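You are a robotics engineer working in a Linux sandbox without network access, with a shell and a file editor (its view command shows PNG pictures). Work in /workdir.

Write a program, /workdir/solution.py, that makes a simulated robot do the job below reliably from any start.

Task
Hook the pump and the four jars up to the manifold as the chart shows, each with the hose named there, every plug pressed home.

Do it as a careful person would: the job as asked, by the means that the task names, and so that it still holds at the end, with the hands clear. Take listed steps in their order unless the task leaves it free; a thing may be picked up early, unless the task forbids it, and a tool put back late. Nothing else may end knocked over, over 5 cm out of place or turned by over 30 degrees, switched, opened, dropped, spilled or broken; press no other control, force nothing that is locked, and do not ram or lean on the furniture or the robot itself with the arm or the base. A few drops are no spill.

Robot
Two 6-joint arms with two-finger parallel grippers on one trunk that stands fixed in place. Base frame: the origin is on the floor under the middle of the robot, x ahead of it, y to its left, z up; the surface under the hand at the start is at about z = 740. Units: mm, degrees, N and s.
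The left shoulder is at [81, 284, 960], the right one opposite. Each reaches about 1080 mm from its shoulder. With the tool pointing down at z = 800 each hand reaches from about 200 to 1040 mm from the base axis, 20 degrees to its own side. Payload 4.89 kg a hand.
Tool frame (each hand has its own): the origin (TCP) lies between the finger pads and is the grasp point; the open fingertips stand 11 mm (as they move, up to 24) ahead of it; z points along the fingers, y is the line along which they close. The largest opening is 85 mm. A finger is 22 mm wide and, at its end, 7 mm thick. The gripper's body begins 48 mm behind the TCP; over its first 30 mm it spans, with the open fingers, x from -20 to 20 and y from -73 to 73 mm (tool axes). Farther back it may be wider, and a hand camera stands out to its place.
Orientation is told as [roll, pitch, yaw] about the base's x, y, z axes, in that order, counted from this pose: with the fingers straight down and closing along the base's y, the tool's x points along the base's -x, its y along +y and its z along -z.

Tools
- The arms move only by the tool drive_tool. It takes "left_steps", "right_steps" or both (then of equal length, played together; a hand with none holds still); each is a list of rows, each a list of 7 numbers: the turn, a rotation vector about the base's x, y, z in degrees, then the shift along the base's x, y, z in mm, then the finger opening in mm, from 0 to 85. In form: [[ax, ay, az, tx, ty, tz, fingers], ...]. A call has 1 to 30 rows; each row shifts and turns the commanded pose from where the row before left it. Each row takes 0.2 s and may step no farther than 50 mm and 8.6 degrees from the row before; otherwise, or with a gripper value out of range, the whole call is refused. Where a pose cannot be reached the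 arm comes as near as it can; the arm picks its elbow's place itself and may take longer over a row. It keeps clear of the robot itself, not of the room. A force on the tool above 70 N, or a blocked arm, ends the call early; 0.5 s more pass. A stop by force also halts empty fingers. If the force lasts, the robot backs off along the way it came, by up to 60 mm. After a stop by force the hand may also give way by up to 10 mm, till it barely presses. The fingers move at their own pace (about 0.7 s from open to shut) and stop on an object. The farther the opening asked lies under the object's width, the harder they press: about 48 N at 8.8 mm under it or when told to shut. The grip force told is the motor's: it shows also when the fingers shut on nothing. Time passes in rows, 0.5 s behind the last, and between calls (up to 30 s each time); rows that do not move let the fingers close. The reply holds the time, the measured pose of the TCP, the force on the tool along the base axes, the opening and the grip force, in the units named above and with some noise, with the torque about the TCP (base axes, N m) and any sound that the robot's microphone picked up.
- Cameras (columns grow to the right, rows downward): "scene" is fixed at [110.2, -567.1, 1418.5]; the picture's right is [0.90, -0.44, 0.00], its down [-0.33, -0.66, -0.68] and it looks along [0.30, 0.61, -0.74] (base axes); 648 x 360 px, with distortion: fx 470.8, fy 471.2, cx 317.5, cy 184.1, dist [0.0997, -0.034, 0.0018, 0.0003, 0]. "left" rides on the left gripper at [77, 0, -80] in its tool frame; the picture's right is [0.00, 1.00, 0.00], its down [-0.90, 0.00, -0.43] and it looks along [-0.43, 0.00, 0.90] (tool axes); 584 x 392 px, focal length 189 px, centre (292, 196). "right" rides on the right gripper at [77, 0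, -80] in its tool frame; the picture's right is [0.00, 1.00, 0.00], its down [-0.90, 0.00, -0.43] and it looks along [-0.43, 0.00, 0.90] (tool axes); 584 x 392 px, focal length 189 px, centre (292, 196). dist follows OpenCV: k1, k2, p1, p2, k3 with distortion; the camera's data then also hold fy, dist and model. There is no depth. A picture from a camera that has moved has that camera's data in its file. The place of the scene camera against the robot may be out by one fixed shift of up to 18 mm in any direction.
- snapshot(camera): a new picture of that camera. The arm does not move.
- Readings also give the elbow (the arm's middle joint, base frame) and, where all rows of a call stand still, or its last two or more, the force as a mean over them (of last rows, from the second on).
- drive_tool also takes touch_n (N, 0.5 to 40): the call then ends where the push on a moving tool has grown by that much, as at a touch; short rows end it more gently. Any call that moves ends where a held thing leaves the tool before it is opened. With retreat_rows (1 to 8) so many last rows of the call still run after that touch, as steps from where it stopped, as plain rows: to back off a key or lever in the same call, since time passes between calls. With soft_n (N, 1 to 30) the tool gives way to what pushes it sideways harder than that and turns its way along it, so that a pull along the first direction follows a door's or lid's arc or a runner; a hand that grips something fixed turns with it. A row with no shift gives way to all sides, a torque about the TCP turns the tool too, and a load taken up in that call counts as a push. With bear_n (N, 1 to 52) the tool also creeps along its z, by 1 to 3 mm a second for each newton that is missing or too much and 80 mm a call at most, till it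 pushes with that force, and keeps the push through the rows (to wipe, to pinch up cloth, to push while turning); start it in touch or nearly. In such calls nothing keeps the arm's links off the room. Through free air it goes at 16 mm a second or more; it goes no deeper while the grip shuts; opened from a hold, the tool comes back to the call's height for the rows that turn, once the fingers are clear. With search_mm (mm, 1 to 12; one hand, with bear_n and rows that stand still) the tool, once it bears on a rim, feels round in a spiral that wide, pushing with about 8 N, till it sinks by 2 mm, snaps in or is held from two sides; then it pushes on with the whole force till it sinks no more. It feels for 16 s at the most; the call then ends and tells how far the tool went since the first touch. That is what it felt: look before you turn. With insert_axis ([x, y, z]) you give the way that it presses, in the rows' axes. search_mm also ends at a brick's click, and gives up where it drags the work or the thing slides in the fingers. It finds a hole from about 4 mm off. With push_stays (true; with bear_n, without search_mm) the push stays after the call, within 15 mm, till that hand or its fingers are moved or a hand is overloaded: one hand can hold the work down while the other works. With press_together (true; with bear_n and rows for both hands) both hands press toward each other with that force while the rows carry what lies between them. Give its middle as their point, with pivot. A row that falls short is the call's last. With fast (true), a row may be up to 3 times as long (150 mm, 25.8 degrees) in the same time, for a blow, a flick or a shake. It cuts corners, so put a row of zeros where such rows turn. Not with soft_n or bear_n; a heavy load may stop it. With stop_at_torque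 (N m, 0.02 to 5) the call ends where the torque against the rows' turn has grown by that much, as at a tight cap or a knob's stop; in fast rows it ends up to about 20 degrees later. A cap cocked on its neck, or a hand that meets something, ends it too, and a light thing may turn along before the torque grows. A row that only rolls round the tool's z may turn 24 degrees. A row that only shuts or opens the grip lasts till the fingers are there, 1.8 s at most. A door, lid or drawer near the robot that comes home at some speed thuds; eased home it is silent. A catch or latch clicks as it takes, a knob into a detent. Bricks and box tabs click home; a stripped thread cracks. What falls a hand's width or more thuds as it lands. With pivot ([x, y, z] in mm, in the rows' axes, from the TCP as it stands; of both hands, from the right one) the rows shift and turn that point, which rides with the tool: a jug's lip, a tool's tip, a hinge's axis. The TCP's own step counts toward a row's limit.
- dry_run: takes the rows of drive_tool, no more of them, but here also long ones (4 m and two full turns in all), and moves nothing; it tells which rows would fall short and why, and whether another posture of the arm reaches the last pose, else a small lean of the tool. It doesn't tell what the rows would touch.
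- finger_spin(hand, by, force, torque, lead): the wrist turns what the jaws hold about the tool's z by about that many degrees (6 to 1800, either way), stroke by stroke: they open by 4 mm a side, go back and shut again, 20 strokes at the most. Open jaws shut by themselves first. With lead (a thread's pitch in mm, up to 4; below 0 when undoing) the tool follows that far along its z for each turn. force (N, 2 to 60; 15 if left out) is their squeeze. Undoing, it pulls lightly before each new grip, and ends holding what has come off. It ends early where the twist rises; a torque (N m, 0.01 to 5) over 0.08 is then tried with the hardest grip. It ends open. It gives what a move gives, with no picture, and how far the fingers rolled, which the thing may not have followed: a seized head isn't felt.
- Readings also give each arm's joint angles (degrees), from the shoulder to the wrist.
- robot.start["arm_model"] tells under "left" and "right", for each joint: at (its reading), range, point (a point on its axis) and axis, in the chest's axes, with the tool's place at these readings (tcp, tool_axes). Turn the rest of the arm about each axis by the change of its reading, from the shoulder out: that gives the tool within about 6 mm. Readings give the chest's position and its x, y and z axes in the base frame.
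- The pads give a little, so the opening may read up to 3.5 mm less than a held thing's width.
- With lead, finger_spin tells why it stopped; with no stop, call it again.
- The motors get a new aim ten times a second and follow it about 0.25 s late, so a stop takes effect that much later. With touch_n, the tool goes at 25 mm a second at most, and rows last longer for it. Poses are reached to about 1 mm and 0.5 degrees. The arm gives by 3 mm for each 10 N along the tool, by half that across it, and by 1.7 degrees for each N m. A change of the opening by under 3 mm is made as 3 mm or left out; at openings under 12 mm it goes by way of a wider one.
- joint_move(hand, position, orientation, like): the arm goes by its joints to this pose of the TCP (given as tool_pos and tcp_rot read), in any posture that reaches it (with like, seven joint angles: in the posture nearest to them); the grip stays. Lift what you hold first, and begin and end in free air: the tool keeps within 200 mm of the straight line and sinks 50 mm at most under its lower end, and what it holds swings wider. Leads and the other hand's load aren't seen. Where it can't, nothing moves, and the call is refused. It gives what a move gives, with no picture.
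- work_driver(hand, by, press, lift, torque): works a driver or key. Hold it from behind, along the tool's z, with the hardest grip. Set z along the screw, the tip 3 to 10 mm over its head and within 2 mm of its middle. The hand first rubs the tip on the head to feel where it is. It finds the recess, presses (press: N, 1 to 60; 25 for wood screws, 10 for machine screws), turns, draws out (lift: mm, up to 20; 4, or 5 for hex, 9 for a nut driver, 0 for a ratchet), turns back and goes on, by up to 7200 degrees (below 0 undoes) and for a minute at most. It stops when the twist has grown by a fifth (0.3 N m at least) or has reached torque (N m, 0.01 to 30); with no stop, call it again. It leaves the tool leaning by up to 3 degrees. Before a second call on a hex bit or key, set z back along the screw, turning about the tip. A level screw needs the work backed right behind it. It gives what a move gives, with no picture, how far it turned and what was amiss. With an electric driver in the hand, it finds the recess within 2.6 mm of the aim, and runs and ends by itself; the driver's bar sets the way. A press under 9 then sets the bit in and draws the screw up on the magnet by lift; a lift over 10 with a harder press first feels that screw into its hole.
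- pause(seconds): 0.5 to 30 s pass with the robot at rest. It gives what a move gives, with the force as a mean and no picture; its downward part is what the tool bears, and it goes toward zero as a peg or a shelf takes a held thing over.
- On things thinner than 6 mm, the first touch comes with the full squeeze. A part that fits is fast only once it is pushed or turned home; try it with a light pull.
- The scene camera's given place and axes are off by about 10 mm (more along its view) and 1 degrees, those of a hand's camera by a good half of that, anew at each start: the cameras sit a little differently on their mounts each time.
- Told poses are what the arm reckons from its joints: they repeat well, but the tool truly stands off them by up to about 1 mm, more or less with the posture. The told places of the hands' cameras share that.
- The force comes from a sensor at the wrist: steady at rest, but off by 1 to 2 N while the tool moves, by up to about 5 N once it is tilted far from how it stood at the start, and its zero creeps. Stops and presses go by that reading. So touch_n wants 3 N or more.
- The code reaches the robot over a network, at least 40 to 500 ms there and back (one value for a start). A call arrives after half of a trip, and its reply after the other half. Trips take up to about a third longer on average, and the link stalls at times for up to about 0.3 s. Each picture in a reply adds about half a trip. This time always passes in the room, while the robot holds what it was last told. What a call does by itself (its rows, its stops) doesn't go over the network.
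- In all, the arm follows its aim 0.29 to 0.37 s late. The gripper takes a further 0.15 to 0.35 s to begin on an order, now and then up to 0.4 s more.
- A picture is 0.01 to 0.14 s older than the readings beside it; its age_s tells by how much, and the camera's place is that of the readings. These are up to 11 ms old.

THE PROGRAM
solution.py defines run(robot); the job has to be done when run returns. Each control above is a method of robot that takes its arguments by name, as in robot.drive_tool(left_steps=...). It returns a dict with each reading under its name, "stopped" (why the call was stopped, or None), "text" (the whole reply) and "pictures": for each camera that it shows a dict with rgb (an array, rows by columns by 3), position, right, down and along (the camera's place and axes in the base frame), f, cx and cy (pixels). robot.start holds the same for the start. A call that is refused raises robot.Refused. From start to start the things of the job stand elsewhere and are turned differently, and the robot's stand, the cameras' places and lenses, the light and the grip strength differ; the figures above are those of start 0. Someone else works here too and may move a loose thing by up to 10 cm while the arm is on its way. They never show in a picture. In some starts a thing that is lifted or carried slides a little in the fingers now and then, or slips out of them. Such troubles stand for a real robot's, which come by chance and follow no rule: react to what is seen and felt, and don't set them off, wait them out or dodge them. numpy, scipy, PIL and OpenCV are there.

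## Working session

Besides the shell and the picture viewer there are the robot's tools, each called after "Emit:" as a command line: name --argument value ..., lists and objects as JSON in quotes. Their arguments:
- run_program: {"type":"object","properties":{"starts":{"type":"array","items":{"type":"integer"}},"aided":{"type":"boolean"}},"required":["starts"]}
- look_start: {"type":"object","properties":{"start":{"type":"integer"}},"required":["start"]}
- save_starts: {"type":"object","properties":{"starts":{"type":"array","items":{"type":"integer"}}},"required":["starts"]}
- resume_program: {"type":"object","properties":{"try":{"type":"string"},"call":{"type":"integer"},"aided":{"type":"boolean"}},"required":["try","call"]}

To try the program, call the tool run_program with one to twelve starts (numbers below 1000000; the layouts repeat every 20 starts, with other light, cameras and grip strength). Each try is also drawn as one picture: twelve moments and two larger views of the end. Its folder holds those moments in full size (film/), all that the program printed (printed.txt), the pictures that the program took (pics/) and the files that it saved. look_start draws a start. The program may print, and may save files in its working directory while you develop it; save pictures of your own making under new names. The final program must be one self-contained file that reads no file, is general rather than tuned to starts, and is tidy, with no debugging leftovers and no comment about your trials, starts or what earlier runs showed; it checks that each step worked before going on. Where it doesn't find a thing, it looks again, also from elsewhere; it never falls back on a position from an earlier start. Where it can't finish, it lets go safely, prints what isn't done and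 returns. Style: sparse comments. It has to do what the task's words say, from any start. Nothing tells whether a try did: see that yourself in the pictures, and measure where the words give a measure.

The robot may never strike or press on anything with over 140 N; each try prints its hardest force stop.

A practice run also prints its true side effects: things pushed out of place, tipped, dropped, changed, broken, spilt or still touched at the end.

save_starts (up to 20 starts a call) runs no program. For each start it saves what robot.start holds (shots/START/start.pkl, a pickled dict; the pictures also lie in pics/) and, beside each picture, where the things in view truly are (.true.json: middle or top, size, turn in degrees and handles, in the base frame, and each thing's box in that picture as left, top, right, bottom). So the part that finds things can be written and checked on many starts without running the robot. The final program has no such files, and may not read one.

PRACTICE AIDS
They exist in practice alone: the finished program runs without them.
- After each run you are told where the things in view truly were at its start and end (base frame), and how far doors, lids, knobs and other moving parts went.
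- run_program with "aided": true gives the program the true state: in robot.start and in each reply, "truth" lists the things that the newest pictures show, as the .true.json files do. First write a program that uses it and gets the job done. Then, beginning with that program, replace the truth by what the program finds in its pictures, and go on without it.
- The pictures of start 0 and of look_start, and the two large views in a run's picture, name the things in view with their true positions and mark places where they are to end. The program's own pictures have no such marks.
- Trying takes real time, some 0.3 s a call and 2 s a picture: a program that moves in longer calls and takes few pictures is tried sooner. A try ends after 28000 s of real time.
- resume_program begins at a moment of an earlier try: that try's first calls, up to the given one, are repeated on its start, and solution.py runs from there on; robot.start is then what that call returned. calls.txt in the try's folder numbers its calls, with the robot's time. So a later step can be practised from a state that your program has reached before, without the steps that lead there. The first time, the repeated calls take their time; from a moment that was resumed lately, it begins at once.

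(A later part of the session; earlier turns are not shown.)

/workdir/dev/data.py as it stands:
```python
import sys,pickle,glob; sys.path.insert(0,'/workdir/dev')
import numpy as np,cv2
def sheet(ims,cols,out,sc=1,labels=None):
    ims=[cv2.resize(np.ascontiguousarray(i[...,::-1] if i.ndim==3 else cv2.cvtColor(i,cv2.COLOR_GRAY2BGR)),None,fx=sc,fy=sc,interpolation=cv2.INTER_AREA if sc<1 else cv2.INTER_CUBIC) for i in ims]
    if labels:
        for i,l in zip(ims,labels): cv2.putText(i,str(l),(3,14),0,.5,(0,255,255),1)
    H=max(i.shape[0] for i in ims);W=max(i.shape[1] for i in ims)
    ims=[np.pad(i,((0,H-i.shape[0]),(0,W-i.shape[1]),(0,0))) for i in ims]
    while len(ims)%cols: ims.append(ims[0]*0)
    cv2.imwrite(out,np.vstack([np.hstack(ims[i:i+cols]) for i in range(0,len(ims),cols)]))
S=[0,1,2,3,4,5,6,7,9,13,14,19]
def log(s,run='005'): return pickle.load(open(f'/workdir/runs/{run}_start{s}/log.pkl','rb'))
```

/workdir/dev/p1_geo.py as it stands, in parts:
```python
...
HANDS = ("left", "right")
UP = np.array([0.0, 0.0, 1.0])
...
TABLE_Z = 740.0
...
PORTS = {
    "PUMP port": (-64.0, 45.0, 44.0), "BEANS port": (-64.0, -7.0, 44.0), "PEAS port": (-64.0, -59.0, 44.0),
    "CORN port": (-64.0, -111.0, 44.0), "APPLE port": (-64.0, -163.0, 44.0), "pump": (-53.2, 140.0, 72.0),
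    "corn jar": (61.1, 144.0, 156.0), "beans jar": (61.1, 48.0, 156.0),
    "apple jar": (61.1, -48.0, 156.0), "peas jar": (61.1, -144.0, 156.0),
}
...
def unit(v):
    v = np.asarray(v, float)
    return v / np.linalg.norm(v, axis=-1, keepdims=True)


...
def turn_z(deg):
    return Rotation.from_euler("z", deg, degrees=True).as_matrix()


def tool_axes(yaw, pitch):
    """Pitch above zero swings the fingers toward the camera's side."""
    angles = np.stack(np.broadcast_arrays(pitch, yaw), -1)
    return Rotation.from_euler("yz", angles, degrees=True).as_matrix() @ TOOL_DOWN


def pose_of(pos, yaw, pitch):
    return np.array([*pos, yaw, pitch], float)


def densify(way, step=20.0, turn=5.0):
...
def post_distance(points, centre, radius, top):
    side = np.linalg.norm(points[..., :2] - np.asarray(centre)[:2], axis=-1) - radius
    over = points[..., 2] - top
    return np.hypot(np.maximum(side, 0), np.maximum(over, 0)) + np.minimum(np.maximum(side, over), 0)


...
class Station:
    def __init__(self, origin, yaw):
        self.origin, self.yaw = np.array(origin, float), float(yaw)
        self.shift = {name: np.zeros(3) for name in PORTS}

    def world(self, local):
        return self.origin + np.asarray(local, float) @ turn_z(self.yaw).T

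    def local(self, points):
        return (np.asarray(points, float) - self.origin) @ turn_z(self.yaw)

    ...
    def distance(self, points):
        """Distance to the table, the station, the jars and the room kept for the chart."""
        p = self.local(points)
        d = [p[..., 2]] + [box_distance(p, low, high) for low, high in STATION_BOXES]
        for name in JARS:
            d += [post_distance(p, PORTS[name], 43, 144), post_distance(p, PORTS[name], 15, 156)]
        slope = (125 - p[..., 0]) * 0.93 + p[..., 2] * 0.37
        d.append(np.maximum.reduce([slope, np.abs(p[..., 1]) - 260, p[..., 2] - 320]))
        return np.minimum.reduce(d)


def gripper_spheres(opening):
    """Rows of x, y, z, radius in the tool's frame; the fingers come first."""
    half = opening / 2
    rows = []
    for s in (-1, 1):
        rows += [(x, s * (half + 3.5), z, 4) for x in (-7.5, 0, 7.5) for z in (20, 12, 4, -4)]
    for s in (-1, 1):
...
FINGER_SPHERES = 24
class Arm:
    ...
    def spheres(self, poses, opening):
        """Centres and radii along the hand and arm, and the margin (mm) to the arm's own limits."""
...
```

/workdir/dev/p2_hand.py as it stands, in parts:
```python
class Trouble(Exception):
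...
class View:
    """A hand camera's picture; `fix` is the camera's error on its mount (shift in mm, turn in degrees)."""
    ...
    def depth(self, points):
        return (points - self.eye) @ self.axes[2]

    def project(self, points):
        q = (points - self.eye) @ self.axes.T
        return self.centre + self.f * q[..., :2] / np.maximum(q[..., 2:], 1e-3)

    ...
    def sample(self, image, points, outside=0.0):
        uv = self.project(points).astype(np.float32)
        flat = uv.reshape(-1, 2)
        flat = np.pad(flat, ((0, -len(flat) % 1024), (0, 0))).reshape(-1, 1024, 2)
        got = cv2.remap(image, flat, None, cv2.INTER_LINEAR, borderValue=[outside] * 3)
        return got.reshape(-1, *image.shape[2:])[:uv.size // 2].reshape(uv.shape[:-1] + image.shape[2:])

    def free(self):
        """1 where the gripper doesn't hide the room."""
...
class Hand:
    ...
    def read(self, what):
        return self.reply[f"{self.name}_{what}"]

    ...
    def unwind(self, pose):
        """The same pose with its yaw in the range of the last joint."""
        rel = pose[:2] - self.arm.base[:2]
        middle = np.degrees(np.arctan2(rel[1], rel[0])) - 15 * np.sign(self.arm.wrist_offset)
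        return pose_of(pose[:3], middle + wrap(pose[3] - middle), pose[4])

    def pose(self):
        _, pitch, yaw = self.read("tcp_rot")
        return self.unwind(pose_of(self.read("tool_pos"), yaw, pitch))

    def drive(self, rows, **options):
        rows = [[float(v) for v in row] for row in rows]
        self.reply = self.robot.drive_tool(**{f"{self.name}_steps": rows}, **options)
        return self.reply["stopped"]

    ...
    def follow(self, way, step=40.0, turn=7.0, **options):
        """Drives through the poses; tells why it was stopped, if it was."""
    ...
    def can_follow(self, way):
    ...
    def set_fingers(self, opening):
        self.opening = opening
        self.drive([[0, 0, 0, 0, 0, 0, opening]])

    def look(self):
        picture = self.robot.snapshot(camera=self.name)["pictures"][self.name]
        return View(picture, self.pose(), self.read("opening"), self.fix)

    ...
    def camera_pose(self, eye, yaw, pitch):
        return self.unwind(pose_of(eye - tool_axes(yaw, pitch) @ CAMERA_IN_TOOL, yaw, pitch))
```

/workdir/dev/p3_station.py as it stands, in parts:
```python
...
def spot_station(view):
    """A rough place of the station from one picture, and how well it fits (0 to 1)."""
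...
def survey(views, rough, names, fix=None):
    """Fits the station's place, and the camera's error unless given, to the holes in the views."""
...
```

View /tmp/a.png

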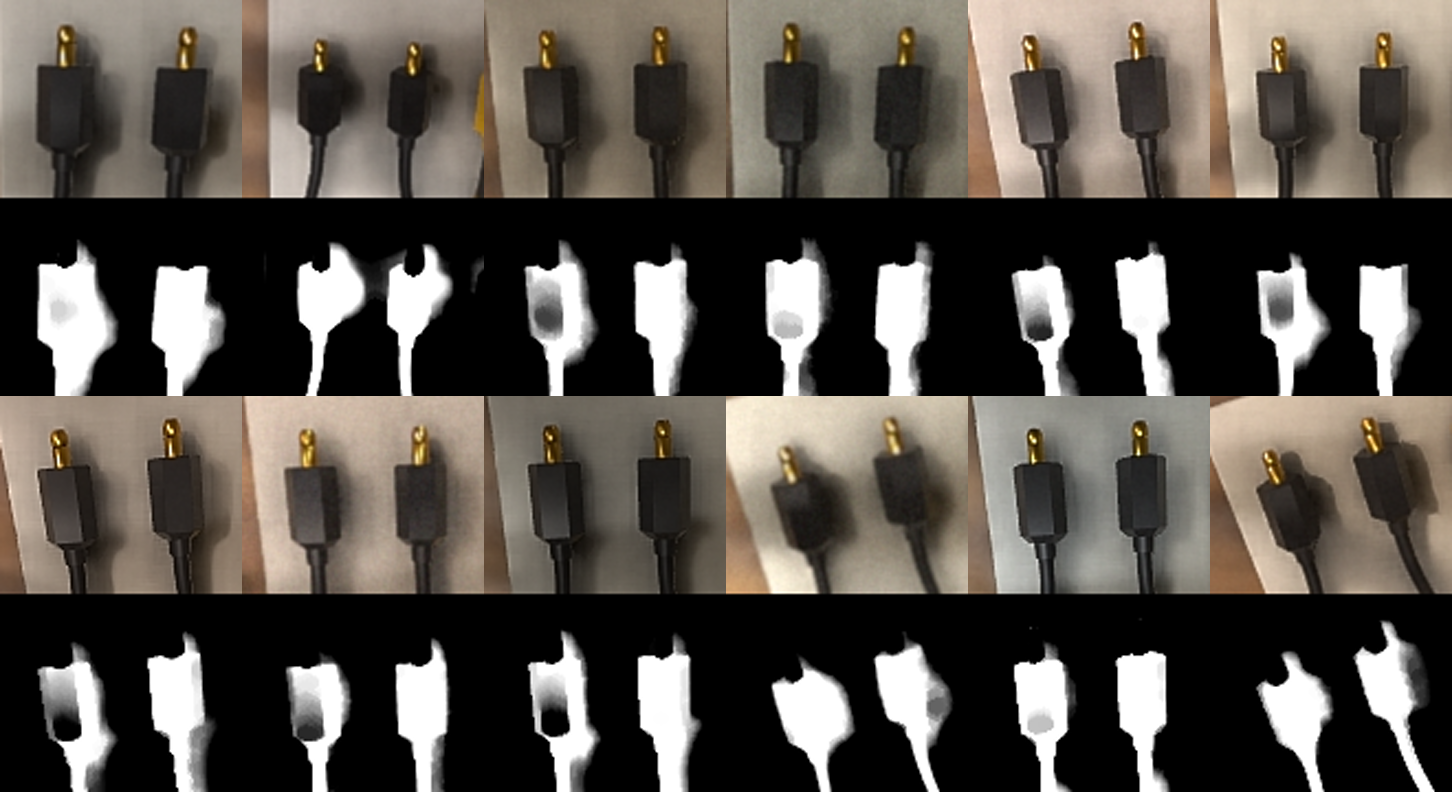

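View /tmp/b.png

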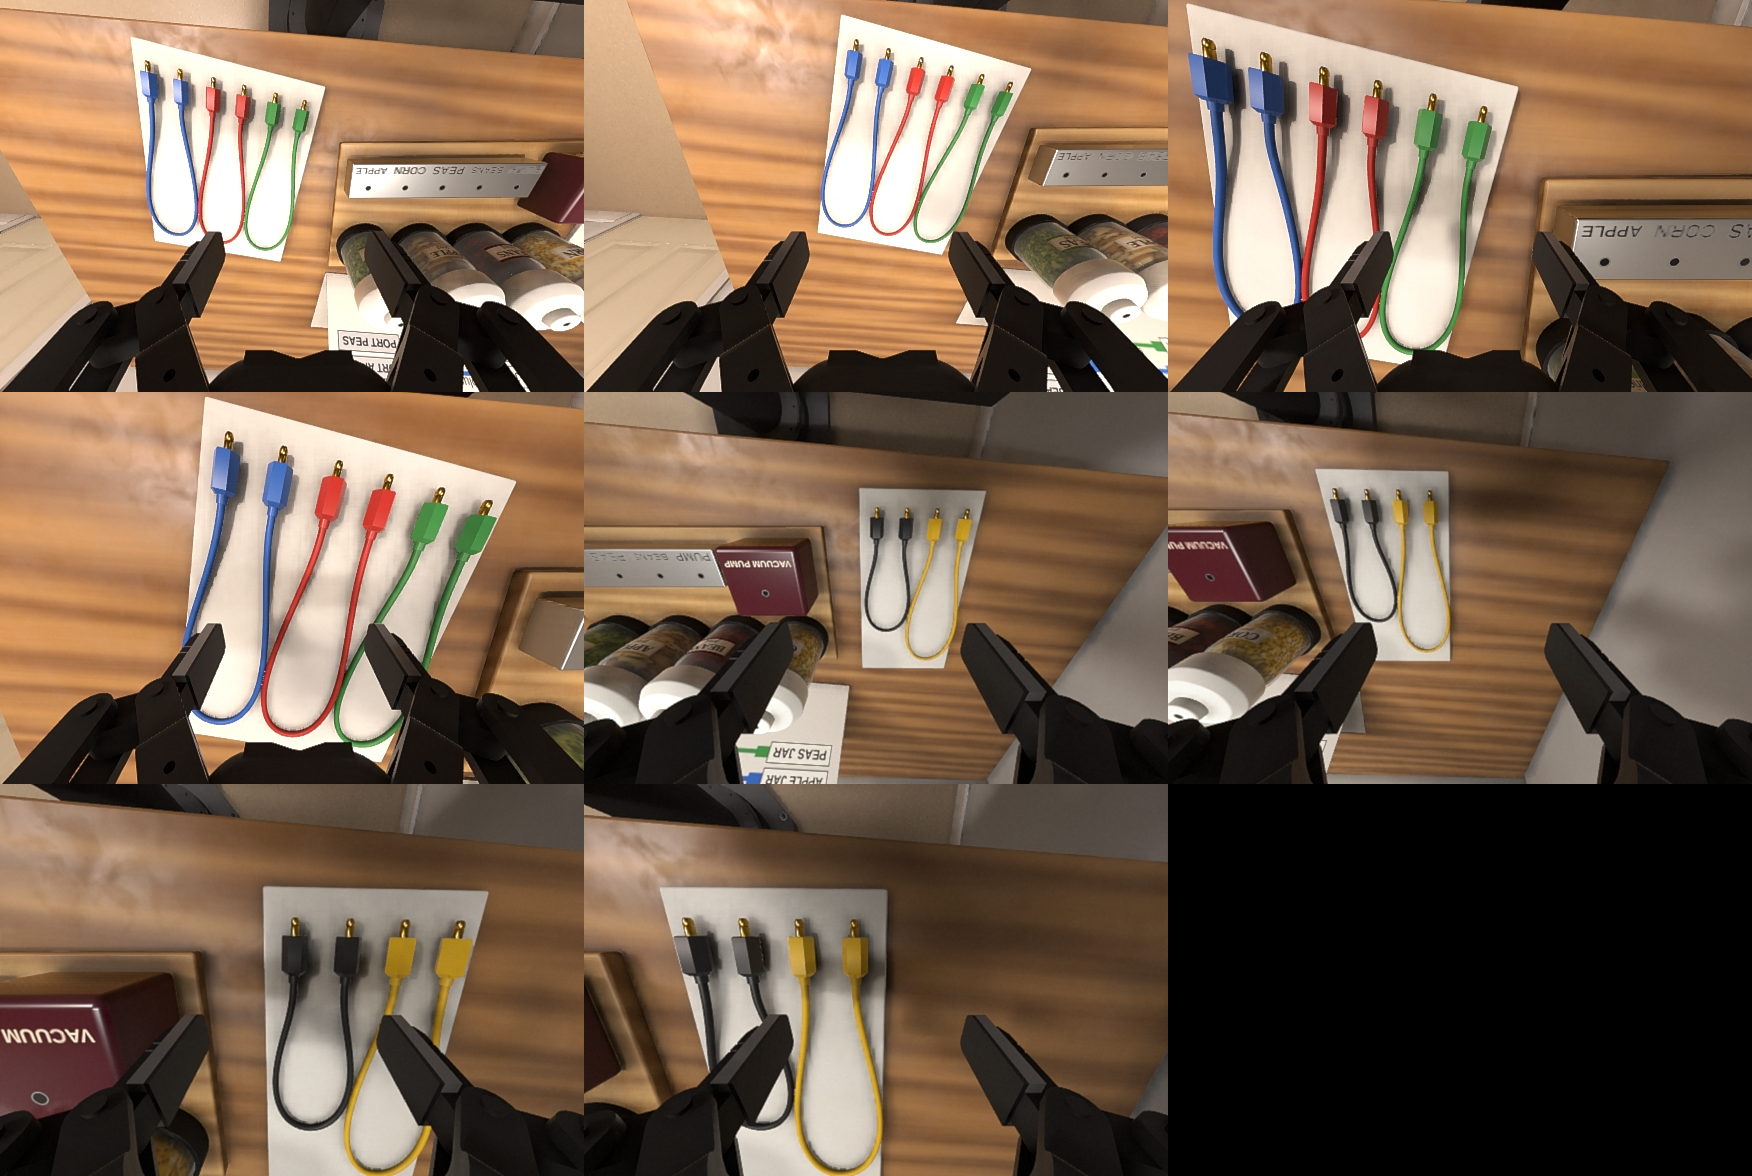

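```bash
cd /workdir/dev; cp p4_plug.py old_p4.py; cat > p4_plug.py <<'E'


BODY_HALF, BODY_RADIUS, TIP_AHEAD, BARB_RADIUS = 14.0, 8.9, 26.0, 3.0
RESTING_HEIGHTS = (8.0, 16.0, 22.0, 52.0, 80.0)

# Probes on a plug's outline: place along and across the axis, bulge toward the eye, outward direction.
BODY_PROBES = np.array(
    [(a, s * BODY_RADIUS, 0, 0, s) for s in (-1, 1) for a in np.linspace(-11, 11, 8)]
    + [(e * BODY_HALF, s * y, e * np.sqrt(BODY_RADIUS ** 2 - y * y), e, 0)
       for e in (-1, 1) for s in (-1, 1) for y in (4.8, 5.8, 6.8)]
    + [(-a, s * 3.4, 0, 0, s) for s in (-1, 1) for a in (19, 22, 25)])
BARB_PROBES = np.array([(a, s * BARB_RADIUS, 0, 0, s) for s in (-1, 1) for a in (18, 20, 22, 23.5)]
                       + [(TIP_AHEAD, y, 0, 1, 0) for y in (-1, 0, 1)])


class Plug:
    """The middle of a plug's body and the direction of its barb."""

    def __init__(self, centre, axis, quality=1.0):
        self.centre, self.axis, self.quality = np.array(centre, float), unit(axis), quality

    def at(self, ahead):
        return self.centre + np.multiply.outer(ahead, self.axis)

    def into(self, pose):
        axes = tool_axes(*pose[3:])
        return Plug((self.centre - pose[:3]) @ axes, self.axis @ axes, self.quality)

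    def out_of(self, pose):
        axes = tool_axes(*pose[3:])
        return Plug(pose[:3] + axes @ self.centre, axes @ self.axis, self.quality)

    def heading(self):
        """Yaw of a hand that comes from the hose's side, and how far the barb points down."""
        return np.degrees([np.arctan2(-self.axis[1], -self.axis[0]), np.arcsin(-self.axis[2])])


def ramp(x, zero, one):
    return np.clip((x - zero) / (one - zero), 0, 1)


def colour_mask(view, colour):
    """0 to 1 for each pixel; reds and yellows are judged against the hue of the wood."""
    hsv = cv2.cvtColor(cv2.GaussianBlur(view.rgb.astype(np.float32) / 255, (0, 0), 0.5), cv2.COLOR_RGB2HSV)
    hue, sat, val = (hsv[..., 0] + 60) % 360 - 60, hsv[..., 1], hsv[..., 2]
    woody = (sat > 0.3) & (val > 0.2) & (hue > 15) & (hue < 35)
    wood = np.median(hue[woody]) if woody.sum() > 3000 else 26.0
    lit = ramp(val, 0.05, 0.09)
    if colour == "red":
        return ramp(hue, wood - 9, wood - 16) * ramp(hue, -9, -3) * ramp(sat, 0.25, 0.45) * lit
    if colour == "yellow":
        return ramp(hue, wood + 6, wood + 11) * ramp(hue, 75, 62) * ramp(sat, 0.4, 0.6) * lit
    if colour == "brass":
        return ramp(hue, wood + 3, wood + 9) * ramp(hue, 75, 62) * ramp(sat, 0.3, 0.6) * lit
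    if colour == "green":
        return ramp(hue, 70, 100) * ramp(hue, 175, 155) * ramp(sat, 0.12, 0.32) * lit
    if colour == "blue":
        return ramp(hue, 180, 200) * ramp(hue, 260, 240) * ramp(sat, 0.1, 0.35) * lit
    around = cv2.blur(cv2.morphologyEx(val, cv2.MORPH_CLOSE, np.ones((51, 51), np.uint8)), (15, 15))
    grey = ramp(sat * val / (val + 0.06), 0.36, 0.24)
    mask = ramp(val / (around + 0.02), 0.6, 0.4) * grey
    return cv2.morphologyEx(mask, cv2.MORPH_CLOSE, cv2.getStructuringElement(cv2.MORPH_ELLIPSE, (7, 7)))


class Sight:
    """One colour in one view. Black is told from soft shadows by the sharpness of its edges."""

    def __init__(self, view, colour):
        self.view, self.black = view, colour == "black"
        self.free = view.free()
        self.mask = colour_mask(view, colour).astype(np.float32)
        self.brass = cv2.morphologyEx(colour_mask(view, "brass").astype(np.float32), cv2.MORPH_CLOSE,
                                      np.ones((3, 3), np.uint8))
        self.dark = -np.log(cv2.GaussianBlur(view.rgb.astype(np.float32), (0, 0), 0.6).mean(-1) + 8)
        self.sums = cv2.integral(self.mask * self.free).astype(np.float32)

    def box_mean(self, uv, half):
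        high = np.array(self.mask.shape[::-1])
        (x0, y0), (x1, y1) = (np.clip(np.round(uv + 0.5 + s * half[:, None]), 0, high).astype(int).T
                              for s in (-1, 1))
        s = self.sums
        return (s[y1, x1] - s[y0, x1] - s[y1, x0] + s[y0, x0]) / np.maximum((x1 - x0) * (y1 - y0), 1)

    def lump(self, points):
        """How much a plug-sized lump of the colour shows at each point; NaN where it isn't in view."""
        uv = self.view.project(points)
        scale = self.view.f / np.maximum(self.view.depth(points), 40)
        score = self.box_mean(uv, 7 * scale) - np.maximum(self.box_mean(uv, 26 * scale) - 0.3, 0)
        return np.where(self.view.sample(self.free, points) > 0.5, score, np.nan)

    def contrast(self, centres, axes, span):
        """For each guess, how well the outlines of body and barb show (0 to 1), and the share in view."""
        ray = unit(centres - self.view.eye)
        side = unit(np.cross(axes, ray) + 1e-9)
        bulge = np.cross(axes, side) * np.sign((axes * ray).sum(-1, keepdims=True))
        frame = np.stack([axes, side, bulge], 1)
        scores = []
        for probes, image in ((BODY_PROBES, self.mask), (BARB_PROBES, self.brass)):
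            points, out = centres[:, None] + probes[:, :3] @ frame, probes[:, 3:] @ frame[:, :2]
            pairs = np.stack([points - span * out, points + span * out])
            inside, outside = self.view.sample(image, pairs)
            edge = inside - outside
            if self.black and image is self.mask:
                dark = self.view.sample(self.dark, pairs)
                edge = inside * np.tanh((dark[0] - dark[1]) / 0.6)
            seen = self.view.sample(self.free, points)
            scores.append((edge * seen).mean(1))
            scores.append(seen.mean(1))
        return np.array(scores)


def outline_score(sights, centres, axes, span):
    body, _, barb, _ = np.mean([sight.contrast(centres, axes, span) for sight in sights], 0)
    return body + 0.45 * barb


def free_moves(plug):
    across = np.linalg.svd(plug.axis[None])[2][1:]
    return np.block([[np.eye(3), np.zeros((3, 3))], [np.zeros((2, 3)), across / 18]])


def level_moves(plug):
    return np.array([[1, 0, 0, 0, 0, 0], [0, 1, 0, 0, 0, 0], [0, 0, 0, *np.cross(UP, plug.axis) / 18]])


def rate_plug(sights, plug):
    """The mean clearness of the outline in the views that have most of the plug in sight."""
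    body, body_seen, barb, _ = np.array([s.contrast(plug.centre[None], plug.axis[None], 1.8)[:, 0]
                                         for s in sights]).T
    good = body_seen > 0.6
    if good.sum() < min(2, len(sights)):
        return 0.0
    return float(np.mean(0.75 * body[good] / body_seen[good] + 0.25 * barb[good]))


def fit_plug(sights, plug, moves, spread=4.0, hold=0.0002):
    """Searches round a guess; `moves` holds the allowed changes as rows of shift (mm) and axis."""
    random = np.random.default_rng(0)
    mean, shape = np.zeros(len(moves)), np.eye(len(moves)) * spread ** 2
    for span in (3.0, 3.0, 2.5, 2.0, 1.6, 1.3, 1.1, 1.0, 1.0):
        x = random.multivariate_normal(mean, shape, 400)
        change = x @ moves
        score = outline_score(sights, plug.centre + change[:, :3], unit(plug.axis + change[:, 3:]), span)
        best = x[np.argsort(hold * np.square(x).sum(1) - score)[:40]]
        shape = (best - mean).T @ (best - mean) / len(best) + 0.03 * np.eye(len(moves))
        mean = best.mean(0)
    change = mean @ moves
    found = Plug(plug.centre + change[:3], plug.axis + change[3:])
    found.quality = rate_plug(sights, found)
    return found


def likely_plug(sights, centre):
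    axes = np.array([tool_axes(yaw, dip)[:, 0] for dip in range(-60, 61, 30) for yaw in range(0, 360, 12)]
                    + [UP, -UP])
    centres = np.concatenate([centre + axes * a + UP * z for a in (-5, 0, 5) for z in (-5, 0, 5)])
    axes = np.tile(axes, (9, 1))
    best = np.argmax(outline_score(sights, centres, axes, 3.0) - 0.08 * np.abs(axes[:, 2]))
    return Plug(centres[best], axes[best])


def settle(sights, plug, station):
    """Lays a plug flat on the surface that it is near, where that fits the pictures as well."""
    heights = station.origin[2] + np.array(RESTING_HEIGHTS)
    z = heights[np.argmin(np.abs(heights - plug.centre[2]))]
    if abs(z - plug.centre[2]) > 4 or abs(plug.heading()[1]) > 14:
        return plug
    flat = Plug([*plug.centre[:2], z], plug.axis * [1, 1, 0])
    flat = fit_plug(sights, flat, level_moves(flat), 1.5)
    return flat if flat.quality > plug.quality - 0.04 else plug


def find_plugs(sights, station, low, high, most=6):
    """Plugs of the sights' colour within a box of the base frame, the clearest first."""
    points = np.stack(np.meshgrid(*(np.arange(a, b, 4.0) for a, b in zip(low, high)), indexing="ij"), -1)
    points = points.reshape(-1, 3)
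    lumps = np.array([sight.lump(points) for sight in sights])
    second = np.sort(np.nan_to_num(lumps, nan=-1), axis=0)[-2]
    keep = second > 0.4
    points, score = points[keep], 2 * np.nanmean(lumps[:, keep], axis=0) + second[keep]
    gap = station.distance(points)
    points, score = points[gap > 3], (score - gap / 400)[gap > 3]
    plugs = []
    while len(points) and most:
        most -= 1
        centre = points[score.argmax()]
        near = (np.linalg.norm(points - centre, axis=1) < 14) & (score > score.max() - 0.3)
        centre = points[near].mean(0)
        plug = likely_plug(sights, centre)
        plug = fit_plug(sights, plug, free_moves(plug))
        turned = Plug(plug.centre, -plug.axis)
        plug = max(plug, fit_plug(sights, turned, free_moves(turned), 2.5), key=lambda p: p.quality)
        if plug.quality > 0.3 and all(np.linalg.norm(plug.centre - p.centre) > 13 for p in plugs):
            plugs.append(settle(sights, plug, station))
        far = np.linalg.norm((points - centre) * [1, 1, 0.6], axis=1) > 18
        points, score = points[far], score[far]
    return sorted(plugs, key=lambda p: -p.quality)
E
cat > t_pl.py <<'E'
from data import *
import time
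exec(''.join(open(f'/workdir/dev/{p}.py').read() for p in ('p1_geo','p2_hand','p3_station','p4_plug')))
FIX=pickle.load(open('/tmp/fix.pkl','rb')); ims=[]; E={}; t=time.time(); rng=np.random.default_rng(0)
for s in S:
    L=log(s)
    for h,cols in (('left',['black','yellow']),('right',['green','red','blue'])):
        fix,o,yaw=FIX[s,h]; st=Station(o,yaw)
        vs=[View(l['pic'],l['pose'],l['op'],fix) for l in L if l['tag']=='mat' and l['hand']==h]
        for c in cols:
            T=np.unique([t['centre'] for l in L for t in l['truth'] if t['name']==c+' hose plug'],axis=0)
            if len(T)!=2: print(s,c,T); continue
            ax=unit(np.cross(T[0]-T[1],UP)); ax*=-np.sign(ax[0])
            si=[Sight(v,c) for v in vs[2:]]
            for tc in T:
                p=Plug(tc-6*ax+rng.normal(0,2.5,3),ax+rng.normal(0,.12,3))
                p=fit_plug(si,p,free_moves(p))
                E.setdefault(c,[]).append([*(p.at(6)-tc),*(p.heading()-Plug(tc,ax).heading()),p.quality])
            if c=='black':
                im=si[0].view.rgb.copy(); m=np.dstack([si[0].brass*255,si[0].brass*255,si[0].mask*255]).astype('u1'); u=si[0].view.project(T.mean(0)).astype(int)
                ims.append(np.vstack([a[u[1]-40:u[1]+50,u[0]-55:u[0]+55] for a in (im,m)]))
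np.set_printoptions(suppress=True,precision=2,linewidth=150)
for c in E: print(c,np.mean(E[c],0),np.std(E[c],0),np.abs(E[c]).max(0),np.min(E[c],0)[-1].round(2))
print(time.time()-t)
sheet(ims,6,'/tmp/a.png',2.2)
E
python t_pl.py; tail -2 ../runs/005_start0/calls.txt
```

```text
black [ 0.12  0.28 -0.92  1.12 -0.19  0.68] [0.71 0.61 0.73 1.3  2.16 0.06] [1.68 1.43 2.68 4.93 5.52 0.83] 0.57
yellow [-0.12  0.13 -1.02  0.02  0.18  0.92] [0.59 0.55 0.56 0.6  0.76 0.06] [1.14 1.56 1.97 1.37 1.67 0.99] 0.8
green [ 0.43 -0.05 -0.06  0.17  0.03  0.91] [0.61 0.45 0.83 0.52 0.56 0.05] [1.79 0.92 1.41 1.45 1.6  0.98] 0.78
red [ 0.22 -0.03 -0.48 -0.15  0.48  0.92] [0.53 0.42 0.76 0.58 0.89 0.04] [1.23 0.92 1.7  1.32 3.39 0.98] 0.82
blue [0.28 0.1  0.18 0.7  1.19 0.9 ] [0.53 0.5  0.72 1.19 1.92 0.06] [1.13 0.88 1.91 3.3  6.27 0.98] 0.76
6.864156007766724
40 71.9 s snapshot
41 74.8 s drive_tool
```

```bash
cd /workdir/dev; cat > t_find.py <<'E'
from data import *
import time
exec(''.join(open(f'/workdir/dev/{p}.py').read() for p in ('p1_geo','p2_hand','p3_station','p4_plug')))
FIX=pickle.load(open('/tmp/fix.pkl','rb')); t=time.time(); good={}; bad={}
for s in S:
    L=log(s)
    for h,cols,sg in (('left',['black','yellow'],1),('right',['green','red','blue'],-1)):
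        fix,o,yaw=FIX[s,h]; st=Station(o,yaw)
        vs=[View(l['pic'],l['pose'],l['op'],fix) for l in L if l['tag']=='mat' and l['hand']==h]
        vs=[vs[0],vs[1],vs[-1]]
        for c in cols:
            T=np.unique([t['centre'] for l in L for t in l['truth'] if t['name']==c+' hose plug'],axis=0)
            si=[Sight(v,c) for v in vs]
            m=st.world([-80,sg*330,0])
            P=find_plugs(si,st,m+[-200,-230,4],m+[200,230,70])
            n=0
            for p in P:
                e=np.linalg.norm(T-p.at(6),axis=1).min()
                if e<3: good.setdefault(c,[]).append(p.quality); n+=1
                else: bad.setdefault(c,[]).append((s,round(p.quality,2),round(e)))
            if n<2: print('miss',s,c)
for c in good: print(c,np.round([min(good[c]),np.mean(good[c])],2),sorted(bad.get(c,[]),key=lambda b:-b[1])[:8])
print(time.time()-t)
E
python t_find.py
```

```text
miss 9 yellow
black [0.4  0.66] [(9, 0.37, 36), (19, 0.36, 14), (1, 0.32, 37)]
yellow [0.61 0.84] [(9, 0.93, 3), (2, 0.34, 51), (6, 0.34, 49), (7, 0.34, 54), (9, 0.34, 49), (14, 0.34, 58), (0, 0.33, 48), (1, 0.33, 54)]
green [0.7  0.81] [(9, 0.32, 37), (5, 0.31, 37), (14, 0.31, 43), (2, 0.29, 39), (7, 0.29, 38)]
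red [0.75 0.83] [(6, 0.37, 51), (14, 0.34, 57), (0, 0.32, 39), (7, 0.32, 51), (2, 0.31, 52), (9, 0.31, 55)]
blue [0.59 0.76] []
72.65406918525696
```

```bash
cd /workdir/dev; python - <<'E'
s=open('p1_geo.py').read()
s=s.replace('''    def __init__(self, origin, yaw):
        self.origin, self.yaw = np.array(origin, float), float(yaw)
''','''    def __init__(self, origin, yaw, seated=()):
        self.origin, self.yaw, self.seated = np.array(origin, float), float(yaw), seated
''')
s=s.replace('''        """Distance to the table, the station, the jars and the room kept for the chart."""''','''        """Distance to the table, the station, the jars, the seated plugs and the room kept for the chart."""''')
s=s.replace('''        slope = (125''','''        d += [post_distance(p, PORTS[name], 9.5, PORTS[name][2] + 45) for name in self.seated]
        slope = (125''')
s=s.replace('''        return np.minimum.reduce(d)

''','''        return np.minimum.reduce(d)

    def hose_distance(self, points):
        """Distance to the room in which the seated hoses arch."""
        p = self.local(points)
        return np.minimum.reduce([np.full(p.shape[:-1], 999.0)] + [
            post_distance(p, PORTS[name], 25, PORTS[name][2] + 130) for name in self.seated])

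''')
open('p1_geo.py','w').write(s)
E
cat > p5_plan.py <<'E'


def held_plug(tilt):
    """Where a plug lies in the tool's frame when the fingers lean by `tilt` and just clear its support."""
    a = np.radians(tilt)
    along, above = np.array([np.cos(a), 0, np.sin(a)]), np.array([np.sin(a), 0, -np.cos(a)])
    return Plug(np.array([-11, 0, 23.7]) + along * (22 * np.cos(a) - 9.5) + above * 6.5, along)


def tilt_of(held):
    return np.degrees(np.arctan2(held.axis[2], held.axis[0]))


def raised(pose, by):
    return pose + [0, 0, by, 0, 0]


def backed(pose, by):
    return pose_of(pose[:3] - by * tool_axes(*pose[3:])[:, 2], *pose[3:])


class Planner:
    """Chooses one hand's poses and ways round the station."""

    def __init__(self, hand, station):
        self.hand, self.station = hand, station

    def room(self, poses, opening):
        """For each pose, the room of the fingers, of the rest of the arm, to its limits and to the hoses."""
        centres, radii, margin = self.hand.arm.spheres(np.array(poses), opening)
        gap = self.station.distance(centres) - radii
        hoses = self.station.hose_distance(centres) - radii
        return gap[:, :FINGER_SPHERES].min(1), gap[:, FINGER_SPHERES:].min(1), margin, hoses.min(1)

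    def holding(self, held, centre, yaw, dip):
        pitch = tilt_of(held) - dip
        return self.hand.unwind(pose_of(centre - tool_axes(yaw, pitch) @ held.centre, yaw, pitch))

    def grasp_pose(self, plug, tilt):
        return self.holding(held_plug(tilt), plug.centre, *plug.heading())

    def seat_pose(self, held, port, yaw):
        return self.holding(held, self.station.port(port) + BODY_HALF * UP, yaw, 90)

    def cramp(self, poses):
        """A cost for working at these poses; infinite where there is no room."""
        fingers, arm, margin, _ = (v.min() for v in self.room(poses, GAPE))
        if fingers < -2 or arm < 3 or margin < 0:
            return np.inf
        return max(20 - arm, 0) * 2 + max(40 - margin, 0) * 0.7

    def seat_yaws(self, held, port):
        """Costs and yaws at which the held plug can be seated, the best first."""
        options = []
        for turn in range(-110, 111, 10):
            seat = self.seat_pose(held, port, self.station.yaw + turn)
            cost = self.cramp([seat, raised(seat, 30), raised(seat, 70), backed(seat, 45)])
            options.append((cost + abs(turn) * 0.15, seat[3]))
        return sorted(o for o in options if o[0] < np.inf)

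    def grasp_tilts(self, plug, port):
        """Costs and tilts for taking a plug; a high cost means that it must be laid down once more."""
        options = []
        for tilt in range(-10, 66, 5):
            grasp = self.grasp_pose(plug, tilt)
            cost = self.cramp([grasp, raised(grasp, 30), raised(grasp, 60)])
            if cost < np.inf:
                yaws = self.seat_yaws(held_plug(tilt), port)
                options.append((cost + abs(tilt - 52) * 0.6 + (yaws[0][0] if yaws else 500), tilt))
        return sorted(options)

    def vantage(self, target, offset):
        for height in (210, 260, 320, 390):
            for turn in (0, 35, -35, 70, -70):
                yaw = self.station.yaw + turn
                eye = np.append(target[:2] + (turn_z(yaw) @ [*offset, 0])[:2], TABLE_Z + height)
                pose = self.hand.camera_pose(eye, yaw, 10)
                if min(v[0] for v in self.room([pose], 85)) > 25:
                    return pose
        return None

    def ways(self, goal, loaded):
        """Ways from the hand's pose to the goal that keep clear, the best first."""
        start = self.hand.pose()
        ways = [[goal]]
        low = min(start[2], goal[2])
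        for top in [max(start[2], goal[2])] + [z for z in TABLE_Z + np.arange(90, 440, 55) if z > low]:
            first, last = raised(start, max(top - start[2], 0)), raised(goal, max(top - goal[2], 0))
            ways.append([first, last, goal])
            for ahead, share, turned in itertools.product((0, -60, 90), (0.0, 0.5, 1.0), (0.0, 0.5, 1.0)):
                middle = first + (last - first) * [share, share, share, turned, turned] + [ahead, 0, 0, 0, 0]
                ways.append([first, middle, last, goal])
        ends = self.room([start, goal], self.hand.opening)
        wanted = [min(want, v.min() - 2) for want, v in zip((32 if loaded else 15, 15, 5), ends)]
        rated = []
        for way in ways:
            poses = densify([start] + way)
            fingers, arm, margin, hoses = self.room(poses, self.hand.opening)
            if all(v.min() >= want for v, want in zip((fingers, arm, margin), wanted)):
                steps = np.abs(np.diff(poses, axis=0))
                cost = np.linalg.norm(steps[:, :3], axis=1).sum() + steps[:, 3:].sum()
                cost += 1.5 * np.maximum(10 - hoses, 0).sum() + np.maximum(30 - np.minimum(arm, margin), 0).sum()
                rated.append((cost, way))
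        return [way for _, way in sorted(rated, key=lambda r: r[0])]
E
cat > p6_job.py <<'E'


CHART = {
    "black": ("left", ("pump", "PUMP port")),
    "yellow": ("left", ("corn jar", "CORN port")),
    "green": ("right", ("PEAS port", "peas jar")),
    "red": ("right", ("BEANS port", "beans jar")),
    "blue": ("right", ("APPLE port", "apple jar")),
}
PARKS = {"left": pose_of([400, 700, 1120], 0, 0), "right": pose_of([420, -420, 1120], 0, 0)}
GAPE = 32.0


def note(*a, **k):
    pass


class Worker:
    def __init__(self, hand, station):
        self.hand = hand
        self.side = 1 if hand.name == "left" else -1
        self.plan = Planner(hand, station)
        self.held = None

    @property
    def station(self):
        return self.plan.station

    def travel(self, goal):
        for way in self.plan.ways(goal, self.held is not None)[:8]:
            if not self.hand.can_follow(way):
                continue
            fingers, arm, _, hoses = self.plan.room(densify([self.hand.pose()] + way), self.hand.opening)
            near = self.held is not None or min(fingers.min(), arm.min(), hoses.min()) < 20
            note("travel", way=way, near=near)
            stopped = self.hand.follow(way, **({"touch_n": 12} if near else {}))
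            if stopped:
                raise Trouble(f"the {self.hand.name} hand was stopped on its way: {stopped}")
            return
        raise Trouble(f"the {self.hand.name} hand has no way to {np.round(goal)}")

    def calibrate(self):
        views = []
        for eye, yaw, pitch in (((-70, 0, 340), 0, -5), ((-60, -110, 320), 60, -10), ((-60, 110, 320), -60, -10),
                                ((-170, 0, 300), 0, -28), ((0, self.side * 60, 330), -self.side * 90, 15)):
            pose = self.hand.camera_pose(self.station.world(eye), self.station.yaw + yaw, pitch)
            try:
                if self.plan.cramp([pose]) < np.inf:
                    self.travel(pose)
                    views.append(self.hand.look())
            except Trouble as e:
                note("trouble", text=str(e))
        station, self.hand.fix, sightings = survey(views, self.station, list(PORTS))
        station.seated = self.station.seated
        self.plan.station = station
        note("calibrated", n=len(sightings), views=len(views), origin=station.origin, yaw=station.yaw, fix=self.hand.fix)

    def look_for(self, colour, middle):
        self.hand.set_fingers(85.0)
        views = []
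        for offset in ((-50, -60 * self.side), (-50, 60 * self.side), (45, 0)):
            pose = self.plan.vantage(middle, offset)
            if pose is not None:
                self.travel(pose)
                views.append(self.hand.look())
        sights = [Sight(view, colour) for view in views]
        low, high = np.append(middle[:2] - 170, TABLE_Z + 4), np.append(middle[:2] + 170, TABLE_Z + 100)
        plugs = find_plugs(sights, self.station, low, high)
        note("found", colour=colour, plugs=[(p.centre, p.axis, p.quality) for p in plugs])
        return [p for p in plugs if p.quality > 0.4], sights

    def pick(self, colour, plug, sights, port):
        hand = self.hand
        tilts = self.plan.grasp_tilts(plug, port)
        note("tilts", tilts=tilts[:3])
        if not tilts:
            raise Trouble("no grasp")
        tilt = tilts[0][1]
        hand.set_fingers(GAPE)
        self.travel(raised(self.plan.grasp_pose(plug, tilt), 45))
        sight = Sight(hand.look(), colour)
        again = fit_plug([sight], plug, level_moves(plug), 3.0)
        note("pregrasp", d=again.centre - plug.centre, h=again.heading() - plug.heading(), q=again.quality)
        if abs(plug.axis[2]) < 0.01:
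            plug = again
        grasp = self.plan.grasp_pose(plug, tilt)
        stopped = hand.follow([raised(grasp, 25), grasp], step=10, touch_n=5)
        note("down", stopped=stopped, miss=hand.pose() - grasp)
        hand.set_fingers(0.0)
        self.held = held_plug(tilt)
        self.check(colour, "closed")
        if not 14 < hand.read("opening") < 21:
            raise Trouble("missed")
        hand.follow([raised(grasp, 45)], step=15, touch_n=12)
        self.check(colour, "lifted")

    def check(self, colour, tag):
        pose = self.hand.pose()
        sight = Sight(self.hand.look(), colour)
        plug = self.held.out_of(pose)
        above = np.cross(plug.axis, tool_axes(*pose[3:])[:, 1])
        moves = np.array([[*plug.axis, 0, 0, 0], [*above, 0, 0, 0], [0, 0, 0, *above / 18],
                          [*tool_axes(*pose[3:])[:, 1] * 0.3, 0, 0, 0]])
        seen = fit_plug([sight], plug, moves, 3.0)
        note(tag, opening=self.hand.read("opening"), tip=moves[:, :3] @ (seen.at(TIP_AHEAD) - plug.at(TIP_AHEAD)),
             turn=tilt_of(seen.into(pose)) - tilt_of(self.held), q=seen.quality, held=(self.held.centre, self.held.axis))

    def force(self):
        return np.array(self.hand.read("ft_force"), float)

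    def insert(self, colour, port):
        hand = self.hand
        yaw = self.plan.seat_yaws(self.held, port)[0][1]
        seat = self.plan.seat_pose(self.held, port, yaw)
        self.travel(raised(seat, 60))
        self.check(colour, "over")
        hand.follow([raised(seat, 24)], step=12, touch_n=8)
        self.check(colour, "hover")
        hand.follow([raised(seat, 18)], step=12)
        rest = self.force()
        stopped = hand.follow([raised(seat, -2)], step=2, touch_n=5)
        note("touch", port=port, yaw=yaw, off=hand.pose() - seat, f=self.force() - rest, stopped=stopped)
        tool_z = hand.axes()[:, 2]
        give = 0.15 * (np.eye(3) + np.outer(tool_z, tool_z))
        snapped = False
        for _ in range(25):
            force = self.force() - rest
            want = np.array([0, 0, min(force[2] + 7, 54)])
            stopped = hand.drive([[0, 0, 0, *(give @ (force - want)), 0]])
            force = self.force() - rest
            snapped |= "snap" in str(hand.reply.get("heard"))
            note("press", off=hand.pose()[:3] - seat[:3], f=force, heard=hand.reply.get("heard"), stopped=stopped)
            if force[2] > 50 or (snapped and force[2] > 35):
                break
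        hand.drive([[0, 0, 0, *(give @ (self.force() - rest - 3 * UP)), 0]])
        note("eased", off=hand.pose()[:3] - seat[:3], f=self.force() - rest, snapped=snapped)
        if not snapped:
            raise Trouble("no snap")
        hand.set_fingers(GAPE)
        self.held = None
        stopped = hand.follow([backed(seat, 45)], step=15, touch_n=8)
        self.station.seated.append(port)
        hand.look()
        note("seated", port=port, stopped=stopped)

    def hook_up(self, colour, ports):
        middle = self.station.world([-120, self.side * 330, 0])
        for port in ports:
            plugs, sights = self.look_for(colour, middle)
            if not plugs:
                raise Trouble("no plug")
            plugs = sorted(plugs[:2], key=lambda p: abs(self.station.local(p.centre)[1]))
            middle = plugs[-1].centre
            self.pick(colour, plugs[0], sights, port)
            self.insert(colour, port)


def run(robot):
    hands = {name: Hand(robot, name) for name in HANDS}
    hands["left"].follow([PARKS["left"]])
    hands["right"].follow([hands["right"].camera_pose(np.array([330, 180, 1200.0]), 0, -12)])
    station, score = spot_station(hands["right"].look())
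    station.seated = []
    workers = {name: Worker(hand, station) for name, hand in hands.items()}
    for name in ("right", "left"):
        workers[name].calibrate()
        if name == "right":
            workers[name].travel(PARKS[name])
    for name in HANDS:
        for colour, (side, ports) in CHART.items():
            if side == name:
                workers[name].hook_up(colour, ports)
        workers[name].travel(PARKS[name])
E
cat > dbg.py <<'E'


import pickle as _pk, traceback as _tb
_run = run
_LOG, _TXT, _ST = [], [], {"calls": 0, "t": 0}


def _fmt(v):
    if isinstance(v, (np.ndarray, float, np.floating)):
        return str(np.round(np.asarray(v, float), 2 if np.abs(v).max() < 1.01 else 1).tolist()) if np.size(v) else "[]"
    if isinstance(v, (list, tuple)):
        return "(" + ", ".join(_fmt(x) for x in v) + ")"
    return str(v)


def note(tag, **k):
    _LOG.append(dict(tag=tag, call=_ST["calls"], **k))
    _TXT.append(f"c{_ST['calls']} t{_ST['t']:.0f} p{_ST.get('pics', 0)} {tag} " + " ".join(f"{a}={_fmt(b)}" for a, b in k.items()))


class _Spy:
    def __init__(self, robot):
        self.robot, self.start, self.Refused = robot, robot.start, robot.Refused

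    def __getattr__(self, name):
        def call(**k):
            r = getattr(self.robot, name)(**k)
            _ST["calls"] += 1
            _ST["t"] = r.get("time", _ST["t"])
            if r.get("heard") and "snap" not in str(r.get("heard")):
                note("heard", what=r.get("heard"))
            if name == "dry_run" and any("fall short" in key for key in r):
                note("dry", text=r["text"][:200].replace("\n", " "))
            if name == "snapshot":
                _ST["truth"] = r.get("truth")
            return r
        return call


_look = Hand.look


def _spy_look(self):
    v = _look(self)
    _ST["pics"] = _ST.get("pics", 0) + 1
    _LOG.append(dict(tag="pic", n=_ST["pics"], call=_ST["calls"], hand=self.name, pose=v.pose, op=v.opening, fix=self.fix.copy(), truth=_ST.get("truth"),
                     pic=dict(rgb=v.rgb, f=v.f, cx=v.centre[0] + .5, cy=v.centre[1] + .5, position=v.told_eye,
                              right=v.told_axes[0], down=v.told_axes[1], along=v.told_axes[2])))
    return v


Hand.look = _spy_look


def run(robot):
    try:
        _run(_Spy(robot))
    except Exception as e:
        note("CRASH", text=_tb.format_exc())
        print("CRASH", repr(e)[:200])
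    _pk.dump(_LOG, open("log.pkl", "wb"))
    open("notes.txt", "w").write("\n".join(_TXT) + "\n")
E
cat > mk.sh <<'E'
cd /workdir/dev; cat p1_geo.py p2_hand.py p3_station.py p4_plug.py p5_plan.py p6_job.py "$@" > ../solution.py; python -m py_compile ../solution.py
E
sh mk.sh dbg.py
```

```text
(no output)
```

Emit:
run_program --starts '[0]' --aided true

```text
start 0: the program ran to its end; ended at 152 s after 91 calls; force stops 0; side effects: vac hose black is still touched; picture: runs/006_start0/film.png
truly, at the start (base frame, mm): black hose middle [397.0, 460.0, 753.0]; black hose plug middle [292.0, 472.0, 756.0], turned 40.0 degrees; black hose plug middle [294.0, 434.0, 756.0], turned -34.0 degrees; yellow hose middle [426.0, 537.0, 752.0]; yellow hose plug middle [288.0, 548.0, 756.0], turned 17.0 degrees; yellow hose plug middle [290.0, 510.0, 756.0], turned -10.0 degrees; red hose middle [425.0, -212.0, 752.0]; red hose plug middle [291.0, -173.0, 756.0], turned 1.0 degrees; red hose plug middle [286.0, -211.0, 756.0], turned -18.0 degrees; blue hose middle [413.0, -290.0, 752.0]; blue hose plug middle [280.0, -250.0, 756.0], turned 2.0 degrees; blue hose plug middle [274.0, -288.0, 756.0], turned -22.0 degrees; green hose middle [437.0, -134.0, 752.0]; green hose plug middle [303.0, -96.0, 756.0], turned 5.0 degrees; green hose plug middle [297.0, -133.0, 756.0], turned -19.0 degrees; corn jar with adapter middle [489.0, 321.0, 825.0], turned -86.0 degrees
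truly, at the end (base frame, mm): black hose middle [395.0, 385.0, 864.0]; black hose plug middle [311.0, 448.0, 762.0], turned 151.0 degrees; black hose plug middle [376.0, 308.0, 820.0], turned -126.0 degrees; yellow hose middle [426.0, 537.0, 752.0]; yellow hose plug middle [288.0, 548.0, 756.0], turned 9.0 degrees; yellow hose plug middle [290.0, 510.0, 756.0], turned -12.0 degrees; red hose middle [425.0, -212.0, 752.0]; red hose plug middle [291.0, -173.0, 756.0], turned 1.0 degrees; red hose plug middle [286.0, -211.0, 756.0], turned -18.0 degrees; blue hose middle [413.0, -290.0, 752.0]; blue hose plug middle [280.0, -250.0, 756.0], turned 2.0 degrees; blue hose plug middle [274.0, -288.0, 756.0], turned -22.0 degrees; green hose middle [437.0, -134.0, 752.0]; green hose plug middle [303.0, -96.0, 756.0], turned 5.0 degrees; green hose plug middle [297.0, -133.0, 756.0], turned -19.0 degrees; short hose board middle [405.0, 498.0, 744.0], turned -87.0 degrees
CRASH Trouble('no plug')
```

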